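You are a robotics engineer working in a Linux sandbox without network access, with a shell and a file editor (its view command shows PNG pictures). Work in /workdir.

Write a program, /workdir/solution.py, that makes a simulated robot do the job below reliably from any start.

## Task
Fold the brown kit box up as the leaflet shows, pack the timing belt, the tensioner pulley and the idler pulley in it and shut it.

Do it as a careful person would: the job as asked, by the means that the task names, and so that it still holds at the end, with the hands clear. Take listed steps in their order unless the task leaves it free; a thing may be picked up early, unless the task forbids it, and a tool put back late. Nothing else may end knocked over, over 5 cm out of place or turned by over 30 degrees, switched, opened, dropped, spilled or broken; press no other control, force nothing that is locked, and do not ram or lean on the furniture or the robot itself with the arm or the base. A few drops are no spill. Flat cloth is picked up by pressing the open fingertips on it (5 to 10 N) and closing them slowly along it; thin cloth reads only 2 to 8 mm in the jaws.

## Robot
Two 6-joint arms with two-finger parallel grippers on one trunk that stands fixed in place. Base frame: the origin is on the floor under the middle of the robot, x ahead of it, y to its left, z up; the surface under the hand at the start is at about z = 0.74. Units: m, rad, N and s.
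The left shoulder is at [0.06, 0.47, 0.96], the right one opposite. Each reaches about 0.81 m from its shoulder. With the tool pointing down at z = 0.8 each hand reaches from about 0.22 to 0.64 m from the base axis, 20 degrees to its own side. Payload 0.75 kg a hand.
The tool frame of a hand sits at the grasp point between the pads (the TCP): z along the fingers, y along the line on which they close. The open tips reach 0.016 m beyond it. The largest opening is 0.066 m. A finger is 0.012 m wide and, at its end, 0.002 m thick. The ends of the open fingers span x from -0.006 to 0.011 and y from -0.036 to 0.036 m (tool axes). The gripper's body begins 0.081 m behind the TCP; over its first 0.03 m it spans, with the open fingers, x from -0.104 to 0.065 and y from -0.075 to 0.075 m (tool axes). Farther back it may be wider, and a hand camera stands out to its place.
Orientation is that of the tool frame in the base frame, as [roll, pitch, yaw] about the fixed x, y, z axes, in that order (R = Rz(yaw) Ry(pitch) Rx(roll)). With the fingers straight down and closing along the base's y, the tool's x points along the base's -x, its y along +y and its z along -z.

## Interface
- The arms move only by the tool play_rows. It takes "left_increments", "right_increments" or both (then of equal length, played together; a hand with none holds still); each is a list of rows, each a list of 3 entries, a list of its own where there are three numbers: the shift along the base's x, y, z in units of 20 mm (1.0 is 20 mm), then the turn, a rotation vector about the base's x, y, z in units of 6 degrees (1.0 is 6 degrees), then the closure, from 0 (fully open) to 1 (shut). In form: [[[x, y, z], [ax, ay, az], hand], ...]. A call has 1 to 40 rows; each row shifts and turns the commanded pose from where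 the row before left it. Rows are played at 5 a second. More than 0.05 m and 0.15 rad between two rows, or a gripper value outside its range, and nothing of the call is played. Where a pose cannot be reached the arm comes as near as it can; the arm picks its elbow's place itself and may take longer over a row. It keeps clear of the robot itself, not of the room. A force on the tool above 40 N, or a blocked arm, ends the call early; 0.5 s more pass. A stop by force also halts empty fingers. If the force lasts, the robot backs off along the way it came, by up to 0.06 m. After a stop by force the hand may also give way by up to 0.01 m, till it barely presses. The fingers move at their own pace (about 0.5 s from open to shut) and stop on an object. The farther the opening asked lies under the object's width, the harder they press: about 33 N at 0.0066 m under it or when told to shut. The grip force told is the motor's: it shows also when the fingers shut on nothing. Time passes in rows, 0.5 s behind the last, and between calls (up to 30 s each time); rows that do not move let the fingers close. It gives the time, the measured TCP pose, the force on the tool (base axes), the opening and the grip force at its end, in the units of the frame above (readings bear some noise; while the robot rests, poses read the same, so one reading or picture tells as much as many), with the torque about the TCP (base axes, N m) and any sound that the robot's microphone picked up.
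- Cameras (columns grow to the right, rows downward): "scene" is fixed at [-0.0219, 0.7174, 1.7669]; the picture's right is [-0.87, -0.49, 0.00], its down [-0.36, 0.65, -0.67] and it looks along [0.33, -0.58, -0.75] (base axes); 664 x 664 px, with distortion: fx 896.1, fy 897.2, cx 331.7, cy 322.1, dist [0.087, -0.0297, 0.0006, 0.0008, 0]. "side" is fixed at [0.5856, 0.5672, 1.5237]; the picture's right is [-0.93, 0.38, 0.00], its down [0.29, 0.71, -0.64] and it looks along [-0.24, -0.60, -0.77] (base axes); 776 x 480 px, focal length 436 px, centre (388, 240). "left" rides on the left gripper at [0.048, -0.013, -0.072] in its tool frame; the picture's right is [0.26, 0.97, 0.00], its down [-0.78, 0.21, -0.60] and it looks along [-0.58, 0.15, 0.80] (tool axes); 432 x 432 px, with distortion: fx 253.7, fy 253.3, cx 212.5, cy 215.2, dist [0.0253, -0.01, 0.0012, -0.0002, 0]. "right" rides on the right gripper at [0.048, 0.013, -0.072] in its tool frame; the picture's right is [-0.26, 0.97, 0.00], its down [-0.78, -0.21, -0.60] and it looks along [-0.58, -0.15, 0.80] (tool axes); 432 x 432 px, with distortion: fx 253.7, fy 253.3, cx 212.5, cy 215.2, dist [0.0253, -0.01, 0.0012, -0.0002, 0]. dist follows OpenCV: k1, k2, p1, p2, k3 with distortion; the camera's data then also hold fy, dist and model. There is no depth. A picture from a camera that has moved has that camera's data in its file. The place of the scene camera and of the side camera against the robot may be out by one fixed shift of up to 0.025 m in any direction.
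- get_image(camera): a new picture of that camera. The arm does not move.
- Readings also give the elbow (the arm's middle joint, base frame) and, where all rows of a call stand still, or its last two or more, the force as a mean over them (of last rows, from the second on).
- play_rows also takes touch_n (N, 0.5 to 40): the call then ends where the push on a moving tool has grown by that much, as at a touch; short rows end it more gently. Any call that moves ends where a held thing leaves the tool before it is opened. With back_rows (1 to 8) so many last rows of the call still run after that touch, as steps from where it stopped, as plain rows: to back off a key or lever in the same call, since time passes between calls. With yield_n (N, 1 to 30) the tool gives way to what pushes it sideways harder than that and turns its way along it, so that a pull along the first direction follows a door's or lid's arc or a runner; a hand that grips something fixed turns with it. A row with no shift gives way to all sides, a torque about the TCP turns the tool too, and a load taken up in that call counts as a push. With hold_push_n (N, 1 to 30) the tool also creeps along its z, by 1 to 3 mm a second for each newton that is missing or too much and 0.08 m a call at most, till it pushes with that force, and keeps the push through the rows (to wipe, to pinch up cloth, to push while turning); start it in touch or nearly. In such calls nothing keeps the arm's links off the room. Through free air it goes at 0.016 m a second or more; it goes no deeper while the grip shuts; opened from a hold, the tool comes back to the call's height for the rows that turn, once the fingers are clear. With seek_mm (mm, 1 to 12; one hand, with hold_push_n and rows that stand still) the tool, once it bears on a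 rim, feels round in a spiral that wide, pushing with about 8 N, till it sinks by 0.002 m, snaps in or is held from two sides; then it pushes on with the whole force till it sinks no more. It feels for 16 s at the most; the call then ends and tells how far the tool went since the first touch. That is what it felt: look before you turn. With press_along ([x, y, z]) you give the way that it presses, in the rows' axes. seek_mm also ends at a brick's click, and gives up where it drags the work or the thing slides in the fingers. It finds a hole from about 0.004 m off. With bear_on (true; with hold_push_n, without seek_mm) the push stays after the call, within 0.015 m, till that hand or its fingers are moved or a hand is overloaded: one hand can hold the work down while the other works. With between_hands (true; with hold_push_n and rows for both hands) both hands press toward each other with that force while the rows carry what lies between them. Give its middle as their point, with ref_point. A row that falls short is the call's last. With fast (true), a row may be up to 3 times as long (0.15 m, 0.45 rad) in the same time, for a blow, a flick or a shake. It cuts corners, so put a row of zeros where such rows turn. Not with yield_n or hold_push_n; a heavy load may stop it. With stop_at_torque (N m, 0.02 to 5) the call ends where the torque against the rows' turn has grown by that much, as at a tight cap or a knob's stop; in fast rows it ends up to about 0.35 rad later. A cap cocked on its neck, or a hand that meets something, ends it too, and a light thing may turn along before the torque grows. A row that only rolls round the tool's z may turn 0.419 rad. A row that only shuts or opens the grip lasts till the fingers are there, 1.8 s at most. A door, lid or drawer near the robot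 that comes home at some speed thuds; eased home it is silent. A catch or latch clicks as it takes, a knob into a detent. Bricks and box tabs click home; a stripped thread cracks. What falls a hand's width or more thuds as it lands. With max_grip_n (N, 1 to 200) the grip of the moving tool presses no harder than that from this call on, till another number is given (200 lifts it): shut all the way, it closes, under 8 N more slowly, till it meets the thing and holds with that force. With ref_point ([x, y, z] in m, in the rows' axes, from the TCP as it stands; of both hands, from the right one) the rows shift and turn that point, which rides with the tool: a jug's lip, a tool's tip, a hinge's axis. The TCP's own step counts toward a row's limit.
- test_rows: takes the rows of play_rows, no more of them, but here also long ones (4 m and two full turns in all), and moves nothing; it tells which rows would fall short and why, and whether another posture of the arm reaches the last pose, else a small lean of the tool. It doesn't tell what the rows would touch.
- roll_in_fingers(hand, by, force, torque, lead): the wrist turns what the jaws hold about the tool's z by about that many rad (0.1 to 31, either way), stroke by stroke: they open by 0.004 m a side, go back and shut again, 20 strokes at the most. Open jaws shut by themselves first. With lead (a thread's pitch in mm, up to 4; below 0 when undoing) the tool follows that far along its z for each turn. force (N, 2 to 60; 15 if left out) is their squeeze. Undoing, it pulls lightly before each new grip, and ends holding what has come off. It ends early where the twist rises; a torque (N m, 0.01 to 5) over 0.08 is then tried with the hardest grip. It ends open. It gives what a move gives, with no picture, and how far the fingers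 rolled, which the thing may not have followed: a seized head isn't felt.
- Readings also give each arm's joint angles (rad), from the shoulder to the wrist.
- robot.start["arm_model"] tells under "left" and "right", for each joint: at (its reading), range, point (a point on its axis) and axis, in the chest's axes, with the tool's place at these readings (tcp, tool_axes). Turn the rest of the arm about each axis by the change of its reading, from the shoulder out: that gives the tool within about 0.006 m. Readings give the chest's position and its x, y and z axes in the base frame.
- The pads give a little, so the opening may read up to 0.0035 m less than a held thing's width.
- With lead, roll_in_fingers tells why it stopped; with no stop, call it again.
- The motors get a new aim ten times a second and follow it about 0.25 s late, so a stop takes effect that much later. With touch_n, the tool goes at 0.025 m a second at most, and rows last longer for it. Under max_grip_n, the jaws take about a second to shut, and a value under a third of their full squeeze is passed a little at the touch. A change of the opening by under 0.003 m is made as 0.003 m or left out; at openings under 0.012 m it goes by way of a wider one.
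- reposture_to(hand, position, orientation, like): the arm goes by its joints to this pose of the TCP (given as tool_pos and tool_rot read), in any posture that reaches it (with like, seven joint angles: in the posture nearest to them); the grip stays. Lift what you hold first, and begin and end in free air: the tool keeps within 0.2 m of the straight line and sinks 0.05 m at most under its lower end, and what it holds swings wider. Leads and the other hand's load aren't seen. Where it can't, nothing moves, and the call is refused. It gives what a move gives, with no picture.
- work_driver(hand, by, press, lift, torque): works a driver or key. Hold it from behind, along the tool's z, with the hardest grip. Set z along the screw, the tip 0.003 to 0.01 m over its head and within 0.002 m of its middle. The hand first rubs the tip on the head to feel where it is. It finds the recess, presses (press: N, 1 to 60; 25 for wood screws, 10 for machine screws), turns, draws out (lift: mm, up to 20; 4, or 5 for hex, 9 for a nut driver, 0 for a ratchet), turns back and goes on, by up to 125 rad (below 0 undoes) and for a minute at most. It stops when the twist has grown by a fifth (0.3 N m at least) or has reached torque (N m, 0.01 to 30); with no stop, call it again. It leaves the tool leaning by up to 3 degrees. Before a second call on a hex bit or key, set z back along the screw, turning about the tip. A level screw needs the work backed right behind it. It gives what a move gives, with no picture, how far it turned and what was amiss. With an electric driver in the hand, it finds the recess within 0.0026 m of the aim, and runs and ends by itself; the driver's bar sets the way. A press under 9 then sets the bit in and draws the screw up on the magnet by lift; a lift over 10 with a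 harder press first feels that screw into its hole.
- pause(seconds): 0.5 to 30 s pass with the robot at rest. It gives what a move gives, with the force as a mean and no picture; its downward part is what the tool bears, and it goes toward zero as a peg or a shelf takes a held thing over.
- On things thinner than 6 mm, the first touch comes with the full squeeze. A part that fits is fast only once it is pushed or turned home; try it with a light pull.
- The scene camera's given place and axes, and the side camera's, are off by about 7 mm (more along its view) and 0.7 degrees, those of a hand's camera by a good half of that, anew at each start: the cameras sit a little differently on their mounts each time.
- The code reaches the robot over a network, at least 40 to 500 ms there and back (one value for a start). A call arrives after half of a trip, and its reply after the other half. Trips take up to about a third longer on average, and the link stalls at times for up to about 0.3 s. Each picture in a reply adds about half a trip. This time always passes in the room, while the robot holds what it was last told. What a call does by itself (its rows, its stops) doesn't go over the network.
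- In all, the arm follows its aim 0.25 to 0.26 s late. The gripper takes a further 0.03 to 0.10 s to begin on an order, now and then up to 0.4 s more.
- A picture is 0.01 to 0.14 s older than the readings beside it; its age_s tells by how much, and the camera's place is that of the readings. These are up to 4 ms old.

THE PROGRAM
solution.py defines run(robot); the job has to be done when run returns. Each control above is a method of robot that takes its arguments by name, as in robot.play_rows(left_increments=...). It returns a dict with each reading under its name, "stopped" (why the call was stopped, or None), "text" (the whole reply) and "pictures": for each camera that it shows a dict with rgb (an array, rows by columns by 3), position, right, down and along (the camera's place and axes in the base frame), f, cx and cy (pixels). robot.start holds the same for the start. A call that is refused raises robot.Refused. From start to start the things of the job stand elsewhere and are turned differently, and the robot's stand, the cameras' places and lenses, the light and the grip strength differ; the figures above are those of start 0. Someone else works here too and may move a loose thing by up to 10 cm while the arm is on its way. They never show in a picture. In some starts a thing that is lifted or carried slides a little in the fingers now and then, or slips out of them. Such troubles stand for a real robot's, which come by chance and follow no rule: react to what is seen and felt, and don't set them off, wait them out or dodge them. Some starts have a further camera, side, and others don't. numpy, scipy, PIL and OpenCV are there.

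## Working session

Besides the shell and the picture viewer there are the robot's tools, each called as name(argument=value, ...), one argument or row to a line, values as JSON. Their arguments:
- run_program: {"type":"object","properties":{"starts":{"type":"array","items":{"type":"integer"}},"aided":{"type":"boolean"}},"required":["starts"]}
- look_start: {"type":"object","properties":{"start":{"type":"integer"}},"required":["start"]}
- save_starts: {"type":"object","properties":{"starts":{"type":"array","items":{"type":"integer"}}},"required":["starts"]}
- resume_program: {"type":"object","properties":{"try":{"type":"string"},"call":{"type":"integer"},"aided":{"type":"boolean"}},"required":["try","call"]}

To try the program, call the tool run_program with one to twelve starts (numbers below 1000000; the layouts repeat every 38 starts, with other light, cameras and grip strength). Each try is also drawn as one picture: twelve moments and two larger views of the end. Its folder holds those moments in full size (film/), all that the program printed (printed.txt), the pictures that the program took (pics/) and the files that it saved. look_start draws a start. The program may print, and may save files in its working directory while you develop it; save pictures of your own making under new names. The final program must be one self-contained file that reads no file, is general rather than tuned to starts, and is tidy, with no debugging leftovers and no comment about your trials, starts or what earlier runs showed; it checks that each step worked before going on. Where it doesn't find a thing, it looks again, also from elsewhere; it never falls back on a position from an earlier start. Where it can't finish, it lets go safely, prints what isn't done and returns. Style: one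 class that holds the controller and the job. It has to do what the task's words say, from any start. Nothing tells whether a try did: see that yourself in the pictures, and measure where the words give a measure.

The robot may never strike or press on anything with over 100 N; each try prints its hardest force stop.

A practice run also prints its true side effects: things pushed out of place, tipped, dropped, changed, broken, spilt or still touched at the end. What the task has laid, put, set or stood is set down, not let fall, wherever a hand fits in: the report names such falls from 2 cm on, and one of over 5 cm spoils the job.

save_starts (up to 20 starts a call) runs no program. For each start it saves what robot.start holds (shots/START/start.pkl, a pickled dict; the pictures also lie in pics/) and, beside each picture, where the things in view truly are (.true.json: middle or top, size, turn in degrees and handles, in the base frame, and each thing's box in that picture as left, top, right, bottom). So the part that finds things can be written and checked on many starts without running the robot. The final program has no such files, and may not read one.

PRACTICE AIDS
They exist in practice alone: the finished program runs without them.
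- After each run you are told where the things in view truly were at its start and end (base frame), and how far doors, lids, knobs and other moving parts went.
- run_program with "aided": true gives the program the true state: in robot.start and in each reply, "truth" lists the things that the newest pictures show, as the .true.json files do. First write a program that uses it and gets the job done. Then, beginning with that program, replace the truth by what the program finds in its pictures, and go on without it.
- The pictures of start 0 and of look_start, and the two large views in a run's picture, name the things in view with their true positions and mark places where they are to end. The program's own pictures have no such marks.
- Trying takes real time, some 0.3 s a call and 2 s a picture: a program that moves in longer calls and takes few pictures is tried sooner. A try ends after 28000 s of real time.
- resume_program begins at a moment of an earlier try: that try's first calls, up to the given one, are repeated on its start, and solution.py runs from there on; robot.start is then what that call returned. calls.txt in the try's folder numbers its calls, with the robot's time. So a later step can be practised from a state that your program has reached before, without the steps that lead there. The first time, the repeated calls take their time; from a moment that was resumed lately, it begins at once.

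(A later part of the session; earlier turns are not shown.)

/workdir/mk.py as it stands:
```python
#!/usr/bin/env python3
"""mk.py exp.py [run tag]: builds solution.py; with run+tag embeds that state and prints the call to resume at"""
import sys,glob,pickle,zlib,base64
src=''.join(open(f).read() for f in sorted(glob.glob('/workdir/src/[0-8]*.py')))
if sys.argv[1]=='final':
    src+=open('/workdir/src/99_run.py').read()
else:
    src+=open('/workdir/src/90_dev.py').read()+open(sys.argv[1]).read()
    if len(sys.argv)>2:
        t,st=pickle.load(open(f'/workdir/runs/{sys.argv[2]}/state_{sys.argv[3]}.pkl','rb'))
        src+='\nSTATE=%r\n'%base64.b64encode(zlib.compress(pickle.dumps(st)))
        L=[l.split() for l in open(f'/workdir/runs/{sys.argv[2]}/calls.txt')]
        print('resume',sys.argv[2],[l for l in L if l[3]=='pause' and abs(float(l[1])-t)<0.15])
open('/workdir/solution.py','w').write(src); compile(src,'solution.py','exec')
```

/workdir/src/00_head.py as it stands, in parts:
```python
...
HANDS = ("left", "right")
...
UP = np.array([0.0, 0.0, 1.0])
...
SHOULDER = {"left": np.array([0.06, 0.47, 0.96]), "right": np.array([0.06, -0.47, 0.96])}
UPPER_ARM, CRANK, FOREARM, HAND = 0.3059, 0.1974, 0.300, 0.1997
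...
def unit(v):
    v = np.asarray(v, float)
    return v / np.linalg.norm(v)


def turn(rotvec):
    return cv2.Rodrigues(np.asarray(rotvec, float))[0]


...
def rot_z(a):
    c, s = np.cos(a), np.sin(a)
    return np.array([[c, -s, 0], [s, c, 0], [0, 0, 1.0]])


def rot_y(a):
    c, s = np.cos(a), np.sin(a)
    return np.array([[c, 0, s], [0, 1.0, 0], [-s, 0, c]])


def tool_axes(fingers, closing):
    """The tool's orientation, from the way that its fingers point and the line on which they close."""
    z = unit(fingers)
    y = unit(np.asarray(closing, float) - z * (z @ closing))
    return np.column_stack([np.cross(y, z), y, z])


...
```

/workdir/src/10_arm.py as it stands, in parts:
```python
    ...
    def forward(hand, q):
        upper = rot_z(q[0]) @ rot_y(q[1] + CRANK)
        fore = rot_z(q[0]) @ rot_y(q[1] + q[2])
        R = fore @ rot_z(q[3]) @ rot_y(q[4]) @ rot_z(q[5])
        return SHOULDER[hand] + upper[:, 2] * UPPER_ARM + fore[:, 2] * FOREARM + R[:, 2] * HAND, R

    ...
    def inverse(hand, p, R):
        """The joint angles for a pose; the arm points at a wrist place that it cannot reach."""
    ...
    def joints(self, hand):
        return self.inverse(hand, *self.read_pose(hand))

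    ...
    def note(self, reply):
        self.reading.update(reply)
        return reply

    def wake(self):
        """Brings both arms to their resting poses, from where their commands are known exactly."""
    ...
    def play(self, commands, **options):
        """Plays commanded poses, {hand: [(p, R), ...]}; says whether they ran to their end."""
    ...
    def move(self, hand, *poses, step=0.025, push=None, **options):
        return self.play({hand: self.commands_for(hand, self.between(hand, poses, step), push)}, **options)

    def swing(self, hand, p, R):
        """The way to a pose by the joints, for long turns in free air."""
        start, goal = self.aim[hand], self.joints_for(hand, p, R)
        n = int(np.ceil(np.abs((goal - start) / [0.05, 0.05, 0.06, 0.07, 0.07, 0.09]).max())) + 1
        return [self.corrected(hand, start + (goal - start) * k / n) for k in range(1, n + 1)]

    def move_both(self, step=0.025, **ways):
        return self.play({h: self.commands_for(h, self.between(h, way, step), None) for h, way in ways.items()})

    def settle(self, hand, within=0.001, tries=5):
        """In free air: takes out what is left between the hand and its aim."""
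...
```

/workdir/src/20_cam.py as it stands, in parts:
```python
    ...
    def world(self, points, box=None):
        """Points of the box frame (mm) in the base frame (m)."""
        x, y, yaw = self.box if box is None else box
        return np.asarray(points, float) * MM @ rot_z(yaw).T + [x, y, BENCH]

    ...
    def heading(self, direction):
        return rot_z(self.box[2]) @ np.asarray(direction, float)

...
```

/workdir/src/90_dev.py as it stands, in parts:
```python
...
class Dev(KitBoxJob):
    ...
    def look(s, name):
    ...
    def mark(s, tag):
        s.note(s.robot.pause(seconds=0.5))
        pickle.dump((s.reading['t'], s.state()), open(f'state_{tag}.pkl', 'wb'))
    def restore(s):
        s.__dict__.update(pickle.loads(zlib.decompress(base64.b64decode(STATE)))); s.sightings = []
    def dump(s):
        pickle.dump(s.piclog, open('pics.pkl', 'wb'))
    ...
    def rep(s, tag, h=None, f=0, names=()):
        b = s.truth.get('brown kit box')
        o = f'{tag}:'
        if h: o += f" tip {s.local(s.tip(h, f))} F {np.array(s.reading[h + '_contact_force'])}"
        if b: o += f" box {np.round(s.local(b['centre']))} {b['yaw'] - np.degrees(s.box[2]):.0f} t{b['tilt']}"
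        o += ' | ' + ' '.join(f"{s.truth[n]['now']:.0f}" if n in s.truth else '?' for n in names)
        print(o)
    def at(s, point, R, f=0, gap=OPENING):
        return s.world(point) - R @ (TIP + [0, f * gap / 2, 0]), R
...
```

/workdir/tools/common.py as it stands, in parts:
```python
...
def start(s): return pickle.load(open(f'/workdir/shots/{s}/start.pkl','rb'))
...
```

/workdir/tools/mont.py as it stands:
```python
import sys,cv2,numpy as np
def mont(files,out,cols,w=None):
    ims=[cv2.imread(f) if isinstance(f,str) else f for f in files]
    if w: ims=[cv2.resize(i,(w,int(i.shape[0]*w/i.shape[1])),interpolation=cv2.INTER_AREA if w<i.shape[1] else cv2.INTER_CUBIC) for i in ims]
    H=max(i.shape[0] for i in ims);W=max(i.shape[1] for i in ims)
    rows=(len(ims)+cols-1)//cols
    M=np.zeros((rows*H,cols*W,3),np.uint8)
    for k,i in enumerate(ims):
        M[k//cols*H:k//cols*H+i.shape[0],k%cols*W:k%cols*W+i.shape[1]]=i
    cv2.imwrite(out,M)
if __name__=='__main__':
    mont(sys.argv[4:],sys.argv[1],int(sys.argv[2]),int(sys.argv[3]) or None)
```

```bash
cd /workdir && ls -lt v | head -40; python3 tools/mont.py v/a.png 3 520 runs/010_start1/pics/070_right.png runs/010_start1/pics/077_right.png runs/010_start1/pics/087_right.png; cat shots/1/pics/000_scene.true.json | head -c 3500
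```

```text
total 9336
-rw-r--r-- 1 agent agent 3560898 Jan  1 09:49 a.png
-rw-r--r-- 1 agent agent   16270 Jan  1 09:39 err.pkl
-rw-r--r-- 1 agent agent 1395507 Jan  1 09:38 template.png
-rw-r--r-- 1 agent agent 4582077 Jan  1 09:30 b.png
{"time_s": 0.0, "things": [{"name": "brown kit box", "centre": [0.435, -0.091, 0.741], "size": [0.193, 0.183, 0.003], "yaw": -3.0, "tilt": 0, "foot_top_z": [0.74, 0.743], "box": [259, 242, 412, 343]}, {"name": "timing belt", "centre": [0.381, 0.353, 0.751], "size": [0.137, 0.043, 0.022], "yaw": -1.0, "tilt": 0, "foot_top_z": [0.74, 0.762], "box": [238, 531, 363, 597]}, {"name": "brown kit box inside", "top": [0.435, -0.089, 0.743], "size": [0.166, 0.146], "yaw": -3.0}, {"name": "tensioner pulley", "centre": [0.606, -0.284, 0.751], "size": [0.054, 0.054, 0.022], "yaw": -124.0, "tilt": 0, "foot_top_z": [0.74, 0.762], "box": [251, 186, 283, 214]}, {"name": "idler pulley", "centre": [0.423, -0.333, 0.751], "size": [0.048, 0.048, 0.022], "yaw": -152.0, "tilt": 0, "foot_top_z": [0.74, 0.762], "box": [361, 183, 388, 208]}, {"name": "brown kit box left front ear", "centre": [0.308, -0.201, 0.741], "handles": [[0.316, -0.224, 0.741]], "moves": "turns", "axis": [-1.0, 0.06, 0.0], "pivot": [0.309, -0.172, 0.741], "now": -0.0, "shut_open": [90.0, 0.0], "box": [413, 240, 444, 268]}, {"name": "brown kit box wall top", "centre": [0.427, -0.234, 0.741], "moves": "turns", "axis": [-1.0, 0.06, 0.0], "pivot": [0.427, -0.23, 0.741], "now": -0.0, "shut_open": [90.0, 0.0], "box": [308, 223, 416, 243]}, {"name": "brown kit box front wall", "centre": [0.428, -0.207, 0.741], "moves": "turns", "axis": [-1.0, 0.06, 0.0], "pivot": [0.43, -0.182, 0.741], "now": -0.0, "shut_open": [90.0, 0.0], "box": [298, 225, 418, 261]}, {"name": "brown kit box inner wall", "centre":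 [0.425, -0.261, 0.741], "handles": [[0.424, -0.276, 0.741]], "moves": "turns", "axis": [-1.0, 0.06, 0.0], "pivot": [0.426, -0.237, 0.741], "now": 0.0, "shut_open": [90.0, 0.0], "box": [309, 208, 420, 241]}, {"name": "brown kit box left side", "centre": [0.315, -0.084, 0.741], "moves": "turns", "axis": [0.06, 1.0, 0.0], "pivot": [0.339, -0.085, 0.741], "now": 0.0, "shut_open": [90.0, 0.0], "box": [387, 263, 440, 348]}, {"name": "brown kit box left back ear", "centre": [0.322, 0.031, 0.741], "handles": [[0.333, 0.051, 0.741]], "moves": "turns", "axis": [1.0, -0.06, 0.0], "pivot": [0.32, 0.004, 0.741], "now": 0.0, "shut_open": [90.0, 0.0], "box": [379, 341, 418, 375]}, {"name": "brown kit box right front ear", "centre": [0.549, -0.216, 0.741], "handles": [[0.543, -0.238, 0.741]], "moves": "turns", "axis": [-1.0, 0.06, 0.0], "pivot": [0.551, -0.186, 0.741], "now": -0.0, "shut_open": [90.0, 0.0], "box": [272, 219, 306, 243]}, {"name": "brown kit box left lid wing", "centre": [0.339, 0.145, 0.741], "handles": [[0.326, 0.156, 0.741]], "moves": "turns", "axis": [0.06, 1.0, 0.0], "pivot": [0.357, 0.14, 0.741], "now": 0.0, "shut_open": [90.0, 0.0], "box": [343, 369, 396, 467]}, {"name": "brown kit box right side", "centre": [0.556, -0.098, 0.741], "moves": "turns", "axis": [-0.06, -1.0, 0.0], "pivot": [0.532, -0.097, 0.741], "now": 0.0, "shut_open": [90.0, 0.0], "box": [231, 239, 297, 316]}, {"name": "brown kit box back wall", "centre": [0.442, 0.024, 0.741], "moves": "turns", "axis": [1.0, -0.06, 0.0], "pivot": [0.441, 0.0, 0.741], "now": -0.0, "shut_open": [90.0, 0.0], "box": [248, 316, 386, 367]}, {"name": "brown kit box lid", "centre": [0.449, 0.135, 0.741], "moves": "turns", "axis": [1.0, -0.06, 0.0], "pivot": [0.444, 0.048, 0.741], "now": 0.0, "shut_open": [90.0, 0.0], "box":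 [201, 340, 376, 472]}]}
```

View /workdir/v/a.png

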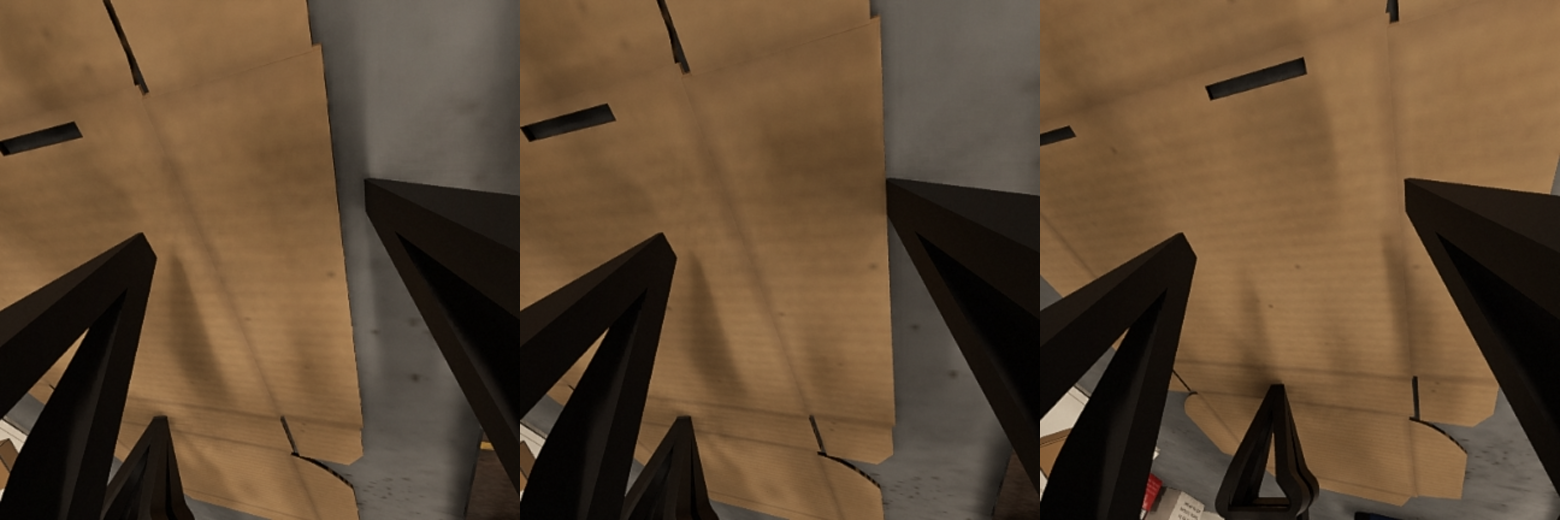

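```bash
cd /workdir && cat >> src/90_dev.py <<'EOF'
def away(hand, point, deg):
    d = unit((np.asarray(point) - SHOULDER[hand]) * [1, 1, 0]); a = np.radians(deg)
    return d * np.sin(a) - UP * np.cos(a), np.cross(UP, d)
EOF
cat > exp/e7.py <<'EOF'
def experiment(s):
    s.restore()
    N=('left side','left front ear','left back ear')
    H=(20,55)
    RL=tool_axes(*away('left',s.world((*H,0)),35))
    a=np.radians(30); RR=tool_axes(s.heading([np.sin(a),0,-np.cos(a)]),s.heading([-1,0,0]))
    s.closure['left']=1
    V=-20
    s.move_both(left=s.swing('left',*s.at((*H,60),RL))+[s.at((*H,10),RL)],right=s.swing('right',*s.at((-152,V,60),RR,1))+[s.at((-152,V,8),RR,1)])
    s.settle('left'); s.move('left',s.at((*H,4),RL)); s.rep('L','left')
    for F in (8,16):
        s.move('left',s.at((*H,4),RL),push=-UP*F); s.rep(F,'left')
    s.settle('right'); s.rep('R','right',1,N)
    s.look('scene')
    for w in (5,3,2,1,0,-1,-2):
        s.move('right',s.at((-150,V,w),RR,1)); s.rep(w,'right',1,N)
    s.mark('down')
    for u in (-147,-144):
        s.move('right',s.at((u,V,-1),RR,1)); s.rep(u,'right',1,N)
    P=s.heading([1,0,0])
    for F in (4,8,11):
        s.move('right',s.at((-144,V,-1),RR,1),push=P*F); s.rep(F,'right',1,N)
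    for w in (0,1,2,3,4,5,6,8,10):
        s.move('right',s.at((-144,V,w),RR,1),push=P*11); s.rep(w,'right',1,N)
    s.look('right')
EOF
./mk.py exp/e7.py 010_start1 cal
```

```text
resume 010_start1 [['33', '72.8', 's', 'pause']]
```

resume_program(
  try="010_start1",
  call=33,
  aided=true,
)

```text
start 1: the program ran to its end; ended at 110 s after 34 calls; force stops 0; side effects: kit box is still touched; picture: runs/011_start1/film.png
truly, at the start (base frame, m): brown kit box middle [0.435, -0.091, 0.741], turned -3.0 degrees; timing belt middle [0.381, 0.353, 0.751], turned -1.0 degrees; brown kit box inside top [0.435, -0.089, 0.743], turned -3.0 degrees; tensioner pulley middle [0.606, -0.284, 0.751], turned -124.0 degrees; idler pulley middle [0.423, -0.333, 0.751], turned -152.0 degrees; brown kit box left front ear middle [0.308, -0.201, 0.741], turned to -0.0 degrees (shut 90.0, open 0.0); brown kit box wall top middle [0.427, -0.234, 0.741], turned to -0.0 degrees (shut 90.0, open 0.0); brown kit box front wall middle [0.428, -0.207, 0.741], turned to -0.0 degrees (shut 90.0, open 0.0); brown kit box inner wall middle [0.425, -0.261, 0.741], turned to 0.0 degrees (shut 90.0, open 0.0); brown kit box left side middle [0.315, -0.084, 0.741], turned to 0.0 degrees (shut 90.0, open 0.0); brown kit box left back ear middle [0.322, 0.031, 0.741], turned to 0.0 degrees (shut 90.0, open 0.0); brown kit box right front ear middle [0.549, -0.216, 0.741], turned to -0.0 degrees (shut 90.0, open 0.0); brown kit box left lid wing middle [0.339, 0.145, 0.741], turned to 0.0 degrees (shut 90.0, open 0.0); brown kit box right side middle [0.556, -0.098, 0.741], turned to 0.0 degrees (shut 90.0, open 0.0); brown kit box back wall middle [0.442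, 0.024, 0.741], turned to -0.0 degrees (shut 90.0, open 0.0); brown kit box lid middle [0.449, 0.135, 0.741], turned to 0.0 degrees (shut 90.0, open 0.0)
truly, at the end (base frame, m): brown kit box middle [0.438, -0.088, 0.741], turned -2.0 degrees; timing belt middle [0.381, 0.353, 0.751], turned -1.0 degrees; brown kit box inside top [0.438, -0.087, 0.743], turned -2.0 degrees; tensioner pulley middle [0.606, -0.284, 0.751], turned -124.0 degrees; idler pulley middle [0.423, -0.333, 0.751], turned -152.0 degrees; brown kit box left side middle [0.318, -0.084, 0.741], turned to -0.0 degrees (shut 90.0, open 0.0); brown kit box back wall middle [0.443, 0.027, 0.741], turned to 0.0 degrees (shut 90.0, open 0.0); brown kit box left front ear middle [0.313, -0.201, 0.742], turned to 0.0 degrees (shut 90.0, open 0.0); brown kit box right back ear middle [0.563, 0.022, 0.742], turned to 0.0 degrees (shut 90.0, open 0.0); brown kit box right side middle [0.559, -0.093, 0.742], turned to 0.0 degrees (shut 90.0, open 0.0); brown kit box left back ear middle [0.322, 0.031, 0.742], turned to 0.0 degrees (shut 90.0, open 0.0); brown kit box front wall middle [0.434, -0.204, 0.742], turned to 0.0 degrees (shut 90.0, open 0.0); brown kit box lid middle [0.447, 0.138, 0.741], turned to -0.0 degrees (shut 90.0, open 0.0); brown kit box wall top middle [0.433, -0.231, 0.742], turned to 0.0 degrees (shut 90.0, open 0.0); brown kit box right lid wing middle [0.558, 0.137, 0.742], turned to 0.0 degrees (shut 90.0, open 0.0); brown kit box inner wall middle [0.432, -0.258, 0.742], turned to -0.0 degrees (shut 90.0, open 0.0)
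truly, parts that move: brown kit box left front ear turns from 90 (shut) to 0 (open) degrees: -0 at the start, -0 to -0 on the way, 0 at the end; brown kit box wall top turns from 90 (shut) to 0 (open) degrees: -0 at the start, -0 to -0 on the way, 0 at the end; brown kit box front wall turns from 90 (shut) to 0 (open) degrees: -0 at the start, -0 to -0 on the way, 0 at the end; brown kit box inner wall turns from 90 (shut) to 0 (open) degrees: 0 at the start, 0 to 0 on the way, -0 at the end; brown kit box left side turns from 90 (shut) to 0 (open) degrees: 0 at the start, 0 to 8.2 on the way, -0 at the end; brown kit box left back ear turns from 90 (shut) to 0 (open) degrees: 0 at the start, 0 to 0 on the way, 0 at the end; brown kit box right front ear turns from 90 (shut) to 0 (open) degrees: -0 at the start, -0 to -0 on the way, 0 at the end; brown kit box left lid wing turns from 90 (shut) to 0 (open) degrees: 0 at the start, 0 to 0 on the way, 0 at the end
L: tip [22.  52.7 11.2] F [-4.4  5.4  2.4] box [4. 3. 1.] 1 t0 | 
8: tip [19.8 55.1  5.5] F [-3.1  2.7  5.7] box [4. 3. 1.] 1 t0 | 
16: tip [19.4 55.6  5.2] F [ 2.7 -4.4 12.5] box [4. 4. 1.] 1 t0 | 
R: tip [-152.5  -19.5    7.5] F [-0.9 -3.2  1.8] box [4. 4. 1.] 1 t0 | 0 0 0
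5: tip [-150.4  -16.6    6.9] F [-2.1 -2.8  1.7] box [4. 4. 1.] 1 t0 | 0 0 0
3: tip [-149.7  -16.1    5.4] F [-1.7 -3.4  2.8] box [4. 4. 1.] 1 t0 | 0 0 0
2: tip [-149.8  -16.     3.7] F [-2.9 -3.6  2.6] box [4. 4. 1.] 1 t0 | 0 0 0
1: tip [-149.7  -15.8    2.6] F [-1.9 -3.4  2.6] box [4. 4. 1.] 1 t0 | 0 0 0
0: tip [-149.6  -15.7    2.4] F [-2.6 -3.2  2.4] box [4. 4. 1.] 1 t0 | 0 0 0
-1: tip [-149.3  -15.7    0.9] F [-2.  -3.1  2.7] box [4. 4. 1.] 1 t0 | 0 0 0
-2: tip [-149.2  -16.    -0.1] F [-3.2 -4.8  4.6] box [4. 4. 1.] 1 t0 | 0 0 0
-147: tip [-147.1  -13.9    0.7] F [-1.8  0.4 -0.5] box [4. 4. 1.] 1 t0 | 0 0 0
-144: tip [-143.9  -13.9    1.4] F [-2.1 -4.9  2.8] box [4. 4. 1.] 1 t0 | 0 0 0
4: tip [-143.7  -14.7    1. ] F [-3.1 -3.   1.5] box [4. 4. 1.] 1 t0 | 0 0 0
8: tip [-142.5  -16.     1.7] F [-6.7 -3.7  1.7] box [5. 4. 1.] 1 t0 | 0 0 0
11: tip [-141.7  -16.2    1.9] F [-6.7 -3.7  1.7] box [5. 4. 1.] 1 t0 | 0 0 0
0: tip [-139.9  -16.4    3. ] F [-4.5  2.9 -4.1] box [7. 5. 1.] 2 t0 | 1 0 0
1: tip [-139.7  -16.6    3.8] F [-3.3  2.8 -4.1] box [7. 5. 1.] 2 t0 | 2 0 0
2: tip [-139.2  -16.6    5.1] F [-3.7  4.  -5. ] box [7. 6. 1.] 2 t0 | 3 0 0
3: tip [-139.1  -16.6    5.4] F [-4.2  3.5 -4.7] box [7. 6. 1.] 2 t0 | 4 0 0
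4: tip [-139.   -16.6    6.9] F [-3.4  4.7 -4.7] box [7. 6. 1.] 2 t0 | 6 0 0
5: tip [-138.9  -16.6    7.6] F [-2.6  4.6 -6.1] box [7. 6. 1.] 2 t0 | 7 0 0
6: tip [-138.7  -16.4    8.9] F [-0.9  6.2 -7.4] box [7. 6. 1.] 2 t0 | 8 0 0
8: tip [-130.1  -20.6   13.2] F [ 0.5  2.4 -3. ] box [7. 6. 1.] 2 t0 | -0 0 0
10: tip [-130.1  -20.7   14.8] F [ 1.1  2.  -3.4] box [7. 6. 1.] 2 t0 | -0 0 0
```

```bash
cd /workdir && cat > exp/e8.py <<'EOF'
def experiment(s):
    s.restore()
    N=('left side','left front ear','left back ear')
    H=(-50,30)
    RL=tool_axes(*away('left',s.world((*H,0)),20))
    a=np.radians(20); RR=tool_axes(s.heading([0,np.sin(a),-np.cos(a)]),s.heading([0,1,0]))
    s.closure['left']=1
    U=-117; f=-1
    s.move_both(left=s.swing('left',*s.at((*H,60),RL))+[s.at((*H,10),RL)],right=s.swing('right',*s.at((U,-156,60),RR,f))+[s.at((U,-156,8),RR,f)])
    s.settle('left'); s.move('left',s.at((*H,4),RL)); s.rep('L','left')
    for F in (8,16):
        s.move('left',s.at((*H,4),RL),push=-UP*F); s.rep(F,'left')
    s.settle('right'); s.rep('R','right',f,N)
    s.look('scene')
    for w in (3,1,0,-1):
        s.move('right',s.at((U,-154,w),RR,f)); s.rep(w,'right',f,N)
    for v in (-151,-148):
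        s.move('right',s.at((U,v,-0.5),RR,f)); s.rep(v,'right',f,N)
    s.look('right')
    for F in (4,7):
        s.move('right',s.at((U,-148,-0.5),RR,f),push=s.heading([0,F,0])); s.rep(F,'right',f,N)
    for ang in (2,5,10,15,20,25,30,35,40,45):
        d=np.array([0,-np.cos(np.radians(ang)),np.sin(np.radians(ang))])
        s.move('right',s.at(np.array([U,-88.2,0.5])+60*d,RR,f),push=s.heading(-7*d)); s.rep(ang,'right',f,N)
    s.look('right'); s.look('scene')
    s.move('right',s.at(np.array([U,-88.2,0.5])+75*d,RR,f)); s.rep('off','right',f,N)
    for k in range(3):
        s.note(s.robot.pause(seconds=5)); s.rep('wait','right',f,N)
    s.mark('ear')
EOF
./mk.py exp/e8.py 010_start1 cal
```

```text
resume 010_start1 [['33', '72.8', 's', 'pause']]
```

resume_program(
  try="010_start1",
  call=33,
  aided=true,
)

```text
start 1: the program ran to its end; ended at 128 s after 40 calls; force stops 0; side effects: kit box is still touched; picture: runs/012_start1/film.png
truly, at the start (base frame, m): brown kit box middle [0.435, -0.091, 0.741], turned -3.0 degrees; timing belt middle [0.381, 0.353, 0.751], turned -1.0 degrees; brown kit box inside top [0.435, -0.089, 0.743], turned -3.0 degrees; tensioner pulley middle [0.606, -0.284, 0.751], turned -124.0 degrees; idler pulley middle [0.423, -0.333, 0.751], turned -152.0 degrees; brown kit box left front ear middle [0.308, -0.201, 0.741], turned to -0.0 degrees (shut 90.0, open 0.0); brown kit box wall top middle [0.427, -0.234, 0.741], turned to -0.0 degrees (shut 90.0, open 0.0); brown kit box front wall middle [0.428, -0.207, 0.741], turned to -0.0 degrees (shut 90.0, open 0.0); brown kit box inner wall middle [0.425, -0.261, 0.741], turned to 0.0 degrees (shut 90.0, open 0.0); brown kit box left side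 middle [0.315, -0.084, 0.741], turned to 0.0 degrees (shut 90.0, open 0.0); brown kit box left back ear middle [0.322, 0.031, 0.741], turned to 0.0 degrees (shut 90.0, open 0.0); brown kit box right front ear middle [0.549, -0.216, 0.741], turned to -0.0 degrees (shut 90.0, open 0.0); brown kit box left lid wing middle [0.339, 0.145, 0.741], turned to 0.0 degrees (shut 90.0, open 0.0); brown kit box right side middle [0.556, -0.098, 0.741], turned to 0.0 degrees (shut 90.0, open 0.0); brown kit box back wall middle [0.442, 0.024, 0.741], turned to -0.0 degrees (shut 90.0, open 0.0); brown kit box lid middle [0.449, 0.135, 0.741], turned to 0.0 degrees (shut 90.0, open 0.0)
truly, at the end (base frame, m): brown kit box middle [0.435, -0.09, 0.741], turned -3.0 degrees; timing belt middle [0.381, 0.353, 0.751], turned -1.0 degrees; brown kit box inside top [0.435, -0.088, 0.743], turned -3.0 degrees; tensioner pulley middle [0.606, -0.284, 0.751], turned -124.0 degrees; idler pulley middle [0.423, -0.333, 0.751], turned -152.0 degrees; brown kit box left side middle [0.314, -0.083, 0.742], turned to 0.0 degrees (shut 90.0, open 0.0); brown kit box left front ear middle [0.307, -0.2, 0.742], turned to 0.0 degrees (shut 90.0, open 0.0); brown kit box back wall middle [0.442, 0.026, 0.741], turned to 0.0 degrees (shut 90.0, open 0.0); brown kit box left back ear middle [0.321, 0.032, 0.742], turned to 0.0 degrees (shut 90.0, open 0.0); brown kit box front wall middle [0.428, -0.205, 0.742], turned to 0.0 degrees (shut 90.0, open 0.0); brown kit box wall top middle [0.426, -0.233, 0.742], turned to -0.0 degrees (shut 90.0, open 0.0); brown kit box inner wall middle [0.424, -0.26, 0.742], turned to -0.0 degrees (shut 90.0, open 0.0); brown kit box right side middle [0.555,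 -0.097, 0.742], turned to 0.0 degrees (shut 90.0, open 0.0); brown kit box right back ear middle [0.562, 0.018, 0.742], turned to 0.0 degrees (shut 90.0, open 0.0); brown kit box lid middle [0.448, 0.136, 0.742], turned to -0.0 degrees (shut 90.0, open 0.0); brown kit box left lid wing middle [0.338, 0.146, 0.742], turned to 0.0 degrees (shut 90.0, open 0.0)
truly, parts that move: brown kit box left front ear turns from 90 (shut) to 0 (open) degrees: -0 at the start, -0 to -0 on the way, 0 at the end; brown kit box wall top turns from 90 (shut) to 0 (open) degrees: -0 at the start, -0 to -0 on the way, -0 at the end; brown kit box front wall turns from 90 (shut) to 0 (open) degrees: -0 at the start, -0 to -0 on the way, 0 at the end; brown kit box inner wall turns from 90 (shut) to 0 (open) degrees: 0 at the start, 0 to 0 on the way, -0 at the end; brown kit box left side turns from 90 (shut) to 0 (open) degrees: 0 at the start, 0 to 0 on the way, 0 at the end; brown kit box left back ear turns from 90 (shut) to 0 (open) degrees: 0 at the start, 0 to 0 on the way, 0 at the end; brown kit box right front ear turns from 90 (shut) to 0 (open) degrees: -0 at the start, -0 to -0 on the way, -0 at the end; brown kit box left lid wing turns from 90 (shut) to 0 (open) degrees: 0 at the start, 0 to 0 on the way, 0 at the end
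L: tip [-47.7  25.9  10. ] F [ 2.3 -5.  -0.7] box [4. 3. 1.] 1 t0 | 
8: tip [-51.2  30.8   3.9] F [ 0.7 -0.8  4.1] box [4. 3. 1.] 1 t0 | 
16: tip [-51.3  31.    3.7] F [ 4.3 -7.7 11.6] box [4. 3. 1.] 1 t0 | 
R: tip [-117.5 -156.3    7.7] F [-1.3 -1.1 -3.3] box [4. 3. 1.] 1 t0 | 0 0 0
3: tip [-113.7 -150.8    7.8] F [-2.1 -2.7  3.4] box [4. 3. 1.] 1 t0 | 0 0 0
1: tip [-113.  -150.     5.7] F [-1.5 -2.5  3. ] box [4. 3. 1.] 1 t0 | 0 0 0
0: tip [-113.4 -149.3    4.1] F [-1.6 -1.9  3.2] box [4. 3. 1.] 1 t0 | 0 0 0
-1: tip [-113.3 -149.1    4.1] F [-2.7 -2.2  2.5] box [4. 3. 1.] 1 t0 | 0 0 0
-151: tip [-113.7 -145.4    4.2] F [-2.1 -2.6  2.3] box [4. 3. 1.] 1 t0 | 0 0 0
-148: tip [-114.4 -143.6    3.8] F [-3.4 -1.9  1.4] box [4. 3. 1.] 1 t0 | 0 0 0
4: tip [-112.8 -140.7    5.7] F [-1.6 -2.3  2.3] box [4. 3. 1.] 1 t0 | 0 0 0
7: tip [-111.5 -137.2    6.5] F [-0.8 -1.9  1.7] box [4. 3. 1.] 1 t0 | 0 0 0
2: tip [-109.4 -134.6   11.9] F [ 2.5  3.5 -3.4] box [4. 4. 1.] 1 t0 | 0 0 0
5: tip [-110.4 -135.8   13.9] F [ 0.2 -0.6 -3.7] box [4. 4. 1.] 1 t0 | 0 0 0
10: tip [-110.6 -135.7   18.7] F [ 0.9  0.9 -3.8] box [4. 4. 1.] 1 t0 | 0 0 0
15: tip [-111.6 -136.8   22.7] F [ 0.3 -1.  -3.2] box [4. 4. 1.] 1 t0 | 0 0 0
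20: tip [-112.2 -135.9   27.4] F [ 0.  -0.4 -3.5] box [4. 4. 1.] 1 t0 | 0 0 0
25: tip [-112.8 -134.3   31.4] F [ 0.2  0.  -3. ] box [4. 4. 1.] 1 t0 | 0 0 0
30: tip [-113.2 -133.1   36. ] F [-1.3 -1.2 -2.7] box [4. 4. 1.] 1 t0 | 0 0 0
35: tip [-113.4 -130.9   39.6] F [-0.1 -0.2 -3.3] box [4. 4. 1.] 1 t0 | 0 0 0
40: tip [-114.8 -128.2   42.6] F [-0.2 -1.7 -4.3] box [4. 4. 1.] 1 t0 | 0 0 0
45: tip [-115.3 -125.1   46.2] F [-0.3 -0.2 -3.4] box [4. 4. 1.] 1 t0 | 0 0 0
off: tip [-115.  -137.2   57.6] F [ 3.2  3.2 -3.7] box [4. 4. 1.] 1 t0 | 0 0 0
wait: tip [-115.6 -138.4   58.1] F [ 2.4  2.8 -3.1] box [4. 4. 1.] 1 t0 | 0 0 0
wait: tip [-115.7 -138.8   58.3] F [ 1.2  2.5 -2.1] box [4. 4. 1.] 1 t0 | 0 0 0
wait: tip [-115.6 -139.    58.3] F [ 1.   1.5 -1.5] box [4. 4. 1.] 1 t0 | 0 0 0
```

```bash
cd /workdir && cat > exp/e9.py <<'EOF'
def experiment(s):
    s.wake()
    rng=np.random.default_rng(int(abs(s.robot.start['left_tool_pos'][0])*1e4))
    log=[]
    def go(qs,n=None,hold=0):
        cm={}
        q0={h:s.inverse(h,*s.command[h]) for h in HANDS}
        n=n or max(int(np.ceil(np.abs((qs[h]-q0[h])/[0.05,0.05,0.06,0.06,0.06,0.07]).max()))+1 for h in HANDS)
        for h in HANDS: cm[h]=[s.forward(h,q0[h]+(qs[h]-q0[h])*min(k,n)/n) for k in range(1,n+1+hold)]
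        ok=s.play(cm)
        log.append((ok,n,hold,s.reading['t'],{h:(s.inverse(h,*s.command[h]),s.joints(h),s.reading[h+'_contact_force'],s.reading[h+'_ft_torque']) for h in HANDS}))
        if not ok: s.wake()
    for i in range(16):
        qs={}
        for h,m in (('left',1),('right',-1)):
            while True:
                p=np.array([rng.uniform(0.3,0.55),m*rng.uniform(0.14,0.4),rng.uniform(0.84,0.9)])
                f,c=away(h,p,rng.uniform(0,55)); f=turn(UP*rng.uniform(-1,1))@f
                R=tool_axes(f,c)@rot_z(rng.uniform(-1.8,1.8))
                q=s.inverse(h,p,R)
                if q[4]>0.35 and q[2]>0.8 and abs(q[3])<1.5 and abs(q[5])<2.6: break
            qs[h]=q
        go(qs)
        for k in range(7):
            sc=rng.choice([0.01,0.025,0.05])
            qs={h:qs[h]+rng.uniform(-1,1,6)*sc*np.array([1,.7,.7,1,1,1]) for h in HANDS}
            go(qs,n=int(rng.choice([2,3,5])))
        go(qs,n=1); go(qs,n=10)
    pickle.dump(log,open('log.pkl','wb'))
EOF
./mk.py exp/e9.py
```

```text
(no output)
```

run_program(
  starts=[1,4],
  aided=true,
)

```text
start 1: the program ran to its end; ended at 308 s after 162 calls; force stops 0; side effects: none; picture: runs/013_start1/film.png
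truly, at the start (base frame, m): brown kit box middle [0.435, -0.091, 0.741], turned -3.0 degrees; timing belt middle [0.381, 0.353, 0.751], turned -1.0 degrees; brown kit box inside top [0.435, -0.089, 0.743], turned -3.0 degrees; tensioner pulley middle [0.606, -0.284, 0.751], turned -124.0 degrees; idler pulley middle [0.423, -0.333, 0.751], turned -152.0 degrees; brown kit box left front ear middle [0.308, -0.201, 0.741], turned to -0.0 degrees (shut 90.0, open 0.0); brown kit box wall top middle [0.427, -0.234, 0.741], turned to -0.0 degrees (shut 90.0, open 0.0); brown kit box front wall middle [0.428, -0.207, 0.741], turned to -0.0 degrees (shut 90.0, open 0.0); brown kit box inner wall middle [0.425, -0.261, 0.741], turned to 0.0 degrees (shut 90.0, open 0.0); brown kit box left side middle [0.315, -0.084, 0.741], turned to 0.0 degrees (shut 90.0, open 0.0); brown kit box left back ear middle [0.322, 0.031, 0.741], turned to 0.0 degrees (shut 90.0, open 0.0); brown kit box right front ear middle [0.549, -0.216, 0.741], turned to -0.0 degrees (shut 90.0, open 0.0); brown kit box left lid wing middle [0.339, 0.145, 0.741], turned to 0.0 degrees (shut 90.0, open 0.0); brown kit box right side middle [0.556, -0.098, 0.741], turned to 0.0 degrees (shut 90.0, open 0.0); brown kit box back wall middle [0.442, 0.024, 0.741], turned to -0.0 degrees (shut 90.0, open 0.0); brown kit box lid middle [0.449, 0.135, 0.741], turned to 0.0 degrees (shut 90.0, open 0.0)
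truly, at the end (base frame, m): brown kit box middle [0.435, -0.091, 0.741], turned -3.0 degrees; timing belt middle [0.381, 0.353, 0.751], turned -1.0 degrees; brown kit box inside top [0.435, -0.089, 0.743], turned -3.0 degrees; tensioner pulley middle [0.606, -0.284, 0.751], turned -124.0 degrees; idler pulley middle [0.423, -0.333, 0.751], turned -152.0 degrees; brown kit box right front ear middle [0.549, -0.216, 0.741], turned to -0.0 degrees (shut 90.0, open 0.0); brown kit box inner wall middle [0.425, -0.261, 0.741], turned to 0.0 degrees (shut 90.0, open 0.0); brown kit box wall top middle [0.427, -0.234, 0.741], turned to -0.0 degrees (shut 90.0, open 0.0); brown kit box front wall middle [0.428, -0.207, 0.741], turned to -0.0 degrees (shut 90.0, open 0.0); brown kit box lid flap middle [0.456, 0.241, 0.741], turned to 0.0 degrees (shut 90.0, open 0.0); brown kit box left lid wing middle [0.339, 0.145, 0.741], turned to 0.0 degrees (shut 90.0, open 0.0); brown kit box lid middle [0.449, 0.135, 0.741], turned to 0.0 degrees (shut 90.0, open 0.0); brown kit box right side middle [0.556, -0.098, 0.741], turned to 0.0 degrees (shut 90.0, open 0.0); brown kit box right lid wing middle [0.56, 0.131, 0.741], turned to 0.0 degrees (shut 90.0, open 0.0); brown kit box left front ear middle [0.308, -0.201, 0.741], turned to -0.0 degrees (shut 90.0, open 0.0); brown kit box back wall middle [0.442, 0.024, 0.741], turned to -0.0 degrees (shut 90.0, open 0.0)
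truly, parts that move: brown kit box left front ear turns from 90 (shut) to 0 (open) degrees: -0 at the start, -0 to -0 on the way, -0 at the end; brown kit box wall top turns from 90 (shut) to 0 (open) degrees: -0 at the start, -0 to -0 on the way, -0 at the end; brown kit box front wall turns from 90 (shut) to 0 (open) degrees: -0 at the start, -0 to -0 on the way, -0 at the end; brown kit box inner wall turns from 90 (shut) to 0 (open) degrees: 0 at the start, 0 to 0 on the way, 0 at the end; brown kit box left side turns from 90 (shut) to 0 (open) degrees: 0 at the start, 0 to 0 on the way, 0 at the end; brown kit box left back ear turns from 90 (shut) to 0 (open) degrees: 0 at the start, 0 to 0 on the way, 0 at the end; brown kit box right front ear turns from 90 (shut) to 0 (open) degrees: -0 at the start, -0 to -0 on the way, -0 at the end; brown kit box left lid wing turns from 90 (shut) to 0 (open) degrees: 0 at the start, 0 to 0 on the way, 0 at the end

start 4: the program ran to its end; ended at 363 s after 167 calls; force stops 0; side effects: none; picture: runs/013_start4/film.png
truly, at the start (base frame, m): brown kit box middle [0.396, -0.035, 0.741], turned -1.0 degrees; timing belt middle [0.674, 0.403, 0.751], turned -91.0 degrees; brown kit box inside top [0.396, -0.033, 0.743], turned -1.0 degrees; tensioner pulley middle [0.603, -0.294, 0.751], turned -123.0 degrees; idler pulley middle [0.453, -0.418, 0.751], turned -69.0 degrees; brown kit box inner wall middle [0.393, -0.205, 0.741], turned to 0.0 degrees (shut 90.0, open 0.0); brown kit box wall top middle [0.393, -0.178, 0.741], turned to -0.0 degrees (shut 90.0, open 0.0); brown kit box front wall middle [0.394, -0.151, 0.741], turned to -0.0 degrees (shut 90.0, open 0.0); brown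 kit box back wall middle [0.398, 0.081, 0.741], turned to -0.0 degrees (shut 90.0, open 0.0); brown kit box left front ear middle [0.273, -0.15, 0.741], turned to -0.0 degrees (shut 90.0, open 0.0); brown kit box left back ear middle [0.277, 0.082, 0.741], turned to 0.0 degrees (shut 90.0, open 0.0); brown kit box left side middle [0.275, -0.033, 0.741], turned to 0.0 degrees (shut 90.0, open 0.0); brown kit box lid middle [0.4, 0.191, 0.741], turned to 0.0 degrees (shut 90.0, open 0.0); brown kit box left lid wing middle [0.289, 0.196, 0.741], turned to 0.0 degrees (shut 90.0, open 0.0); brown kit box right front ear middle [0.514, -0.154, 0.741], turned to -0.0 degrees (shut 90.0, open 0.0); brown kit box right back ear middle [0.518, 0.078, 0.741], turned to 0.0 degrees (shut 90.0, open 0.0)
truly, at the end (base frame, m): brown kit box middle [0.396, -0.035, 0.741], turned -1.0 degrees; timing belt middle [0.674, 0.403, 0.751], turned -91.0 degrees; brown kit box inside top [0.396, -0.033, 0.743], turned -1.0 degrees; tensioner pulley middle [0.603, -0.294, 0.751], turned -123.0 degrees; idler pulley middle [0.453, -0.418, 0.751], turned -69.0 degrees; brown kit box lid middle [0.4, 0.191, 0.741], turned to 0.0 degrees (shut 90.0, open 0.0); brown kit box left lid wing middle [0.289, 0.196, 0.741], turned to 0.0 degrees (shut 90.0, open 0.0); brown kit box back wall middle [0.398, 0.081, 0.741], turned to -0.0 degrees (shut 90.0, open 0.0); brown kit box left back ear middle [0.277, 0.082, 0.741], turned to 0.0 degrees (shut 90.0, open 0.0); brown kit box inner wall middle [0.393, -0.205, 0.741], turned to 0.0 degrees (shut 90.0, open 0.0); brown kit box wall top middle [0.393, -0.178, 0.741], turned to -0.0 degrees (shut 90.0, open 0.0); brown kit box lid flap middle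 [0.401, 0.297, 0.741], turned to 0.0 degrees (shut 90.0, open 0.0); brown kit box right lid wing middle [0.51, 0.193, 0.741], turned to 0.0 degrees (shut 90.0, open 0.0); brown kit box front wall middle [0.394, -0.151, 0.741], turned to -0.0 degrees (shut 90.0, open 0.0); brown kit box right back ear middle [0.518, 0.078, 0.741], turned to 0.0 degrees (shut 90.0, open 0.0); brown kit box right front ear middle [0.514, -0.154, 0.741], turned to -0.0 degrees (shut 90.0, open 0.0)
truly, parts that move: brown kit box inner wall turns from 90 (shut) to 0 (open) degrees: 0 at the start, 0 to 0 on the way, 0 at the end; brown kit box wall top turns from 90 (shut) to 0 (open) degrees: -0 at the start, -0 to -0 on the way, -0 at the end; brown kit box front wall turns from 90 (shut) to 0 (open) degrees: -0 at the start, -0 to -0 on the way, -0 at the end; brown kit box back wall turns from 90 (shut) to 0 (open) degrees: -0 at the start, -0 to -0 on the way, -0 at the end; brown kit box left front ear turns from 90 (shut) to 0 (open) degrees: -0 at the start, -0 to -0 on the way, -0 at the end; brown kit box left back ear turns from 90 (shut) to 0 (open) degrees: 0 at the start, 0 to 0 on the way, 0 at the end; brown kit box left side turns from 90 (shut) to 0 (open) degrees: 0 at the start, 0 to 0 on the way, 0 at the end; brown kit box lid turns from 90 (shut) to 0 (open) degrees: 0 at the start, 0 to 0 on the way, 0 at the end
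```

```bash
cd /workdir && cat > tools/fric.py <<'EOF'
import pickle,numpy as np,sys
import matplotlib; matplotlib.use('Agg'); import matplotlib.pyplot as plt
EOF
python3 tools/fric.py 2>&1 | tail -1
cat > tools/fric.py <<'EOF'
import pickle,numpy as np,sys
sys.path.insert(0,'/workdir')
exec(open('/workdir/src/00_head.py').read()+open('/workdir/src/10_arm.py').read())
np.set_printoptions(precision=2,suppress=True,linewidth=200)
def grav(q):
    """gravity torque basis for each joint: lever vectors"""
    upper=rot_z(q[0])@rot_y(q[1]+CRANK); fore=rot_z(q[0])@rot_y(q[1]+q[2])
    R4=fore@rot_z(q[3]); R5=R4@rot_y(q[4]); R=R5@rot_z(q[5])
    ax=[UP,upper[:,1],upper[:,1],fore[:,2],R4[:,1],R[:,2]]
    vec=[upper[:,2],upper[:,0],fore[:,2],R[:,2],R[:,0]]
    first=[1,1,2,4,5]
    B=np.zeros((6,5))
    for j in range(6):
        for k,v in enumerate(vec):
            if j<=first[k]: B[j,k]=np.cross(v,-UP)@ax[j]
    return B
cols={0:[],1:[0,1,2,3,4],2:[2,3,4],3:[3,4],4:[3,4],5:[4]}
for run in sys.argv[1:]:
    L=pickle.load(open(f'/workdir/runs/{run}/log.pkl','rb'))
    print(run,len(L),sum(not l[0] for l in L))
    for h in HANDS:
        for j in range(6):
            A=[];b=[];ns=[]
            for a,c in zip(L[:-1],L[1:]):
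                if not(a[0] and c[0]): continue
                dq=c[4][h][1][j]-a[4][h][1][j]
                if abs(dq)<0.004: continue
                B=grav(c[4][h][1])[j]
                A.append(np.r_[B[cols[j]],np.sign(dq)]); b.append((c[4][h][0][j]-c[4][h][1][j])*1e3); ns.append(abs(dq)/c[1])
            A=np.array(A);b=np.array(b);ns=np.array(ns)
            x=np.linalg.lstsq(A,b,rcond=None)[0]
            g=np.abs(A[:,:-1]@x[:-1]) if j else np.zeros(len(A))
            A2=np.c_[A,A[:,-1]*g,A[:,-1]*np.log(ns/0.01)]
            x2=np.linalg.lstsq(A2,b,rcond=None)[0]
            print(h,j,len(b),x,'rms %.2f'%np.std(b-A@x),'|',x2,'rms %.2f'%np.std(b-A2@x2))
EOF
python3 tools/fric.py 013_start1 013_start4
```

```text
ModuleNotFoundError: No module named 'matplotlib'
013_start1 160 0
left 0 84 [5.44] rms 3.00 | [ 5.38  0.   -0.06] rms 3.00
left 1 59 [-14.22   9.51 -19.79 -18.62   0.1    9.15] rms 3.01 | [-15.53   6.9  -20.74  -4.1    0.47   0.77   0.57   0.45] rms 2.09
left 2 64 [-8.98 -5.54 -3.77  7.92] rms 3.49 | [-8.76 -5.37 -3.41  5.02  0.69  1.19] rms 3.29
left 3 102 [-8.34  0.76  1.15] rms 4.98 | [-7.01  0.66  1.26  0.49  0.9 ] rms 4.89
left 4 93 [-3.52  2.1   1.97] rms 3.98 | [-3.25  2.05  3.31 -0.5   0.54] rms 3.94
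left 5 97 [3.71 2.43] rms 8.14 | [3.87 2.96 1.03 2.31] rms 7.82
right 0 65 [5.46] rms 4.08 | [ 5.23  0.   -0.31] rms 4.07
right 1 50 [-12.67  -3.16  -8.83  -0.21   1.15   9.17] rms 3.09 | [ -8.95   3.14 -15.45  -4.9    4.12  -4.39   0.97   0.56] rms 2.36
right 2 60 [-5.63 -0.36 -0.79  6.41] rms 3.47 | [-5.88 -0.16 -1.25  8.22 -0.17  1.3 ] rms 3.29
right 3 103 [-18.82   4.12   1.41] rms 5.24 | [-17.9    4.17   2.27  -0.02   1.2 ] rms 5.07
right 4 92 [-10.6    4.9    1.44] rms 4.29 | [-10.51   4.9    1.7    0.01   0.39] rms 4.28
right 5 97 [10.8   4.92] rms 8.50 | [11.37  5.57  0.1   1.48] rms 8.34
013_start4 160 0
left 0 80 [4.97] rms 2.34 | [ 4.8   0.   -0.18] rms 2.33
left 1 49 [-17.63   0.16  -5.91  -2.69  -2.15   9.29] rms 2.41 | [-17.58  -2.11  -3.22  -2.52  -2.31  10.97  -0.17  -0.11] rms 2.39
left 2 60 [-20.77   7.73  -1.24   5.75] rms 4.82 | [-20.39   5.96  -1.57   4.14   0.28   1.94] rms 4.54
left 3 98 [-8.41 -3.15  1.36] rms 5.62 | [-7.34 -3.5   3.61 -0.79  1.12] rms 5.44
left 4 104 [-5.   -2.26  1.85] rms 4.15 | [-4.91 -2.59  2.68  0.15  1.15] rms 4.04
left 5 95 [-0.61  1.96] rms 7.10 | [-0.8   2.47 -2.15  0.33] rms 7.08
right 0 77 [5.76] rms 2.78 | [ 5.49  0.   -0.27] rms 2.75
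right 1 62 [-16.22 -10.49   2.25  -4.74  -0.19   8.97] rms 2.63 | [-12.47  -4.31  -5.77 -10.41  -0.05  -3.52   0.79  -0.14] rms 2.34
right 2 68 [-12.88  -3.11   2.27   7.49] rms 3.31 | [-13.52  -1.84   2.11   9.25  -0.1    0.64] rms 3.27
right 3 99 [ 3.24 -1.3   1.29] rms 5.22 | [ 3.85 -0.94  2.91 -1.33  0.59] rms 5.15
right 4 97 [ 0.04 -4.13  1.25] rms 4.03 | [ 0.04 -4.3   2.99 -0.32  1.12] rms 3.93
right 5 95 [-0.46  2.14] rms 7.72 | [-0.54  2.91  1.66  1.56] rms 7.48
```

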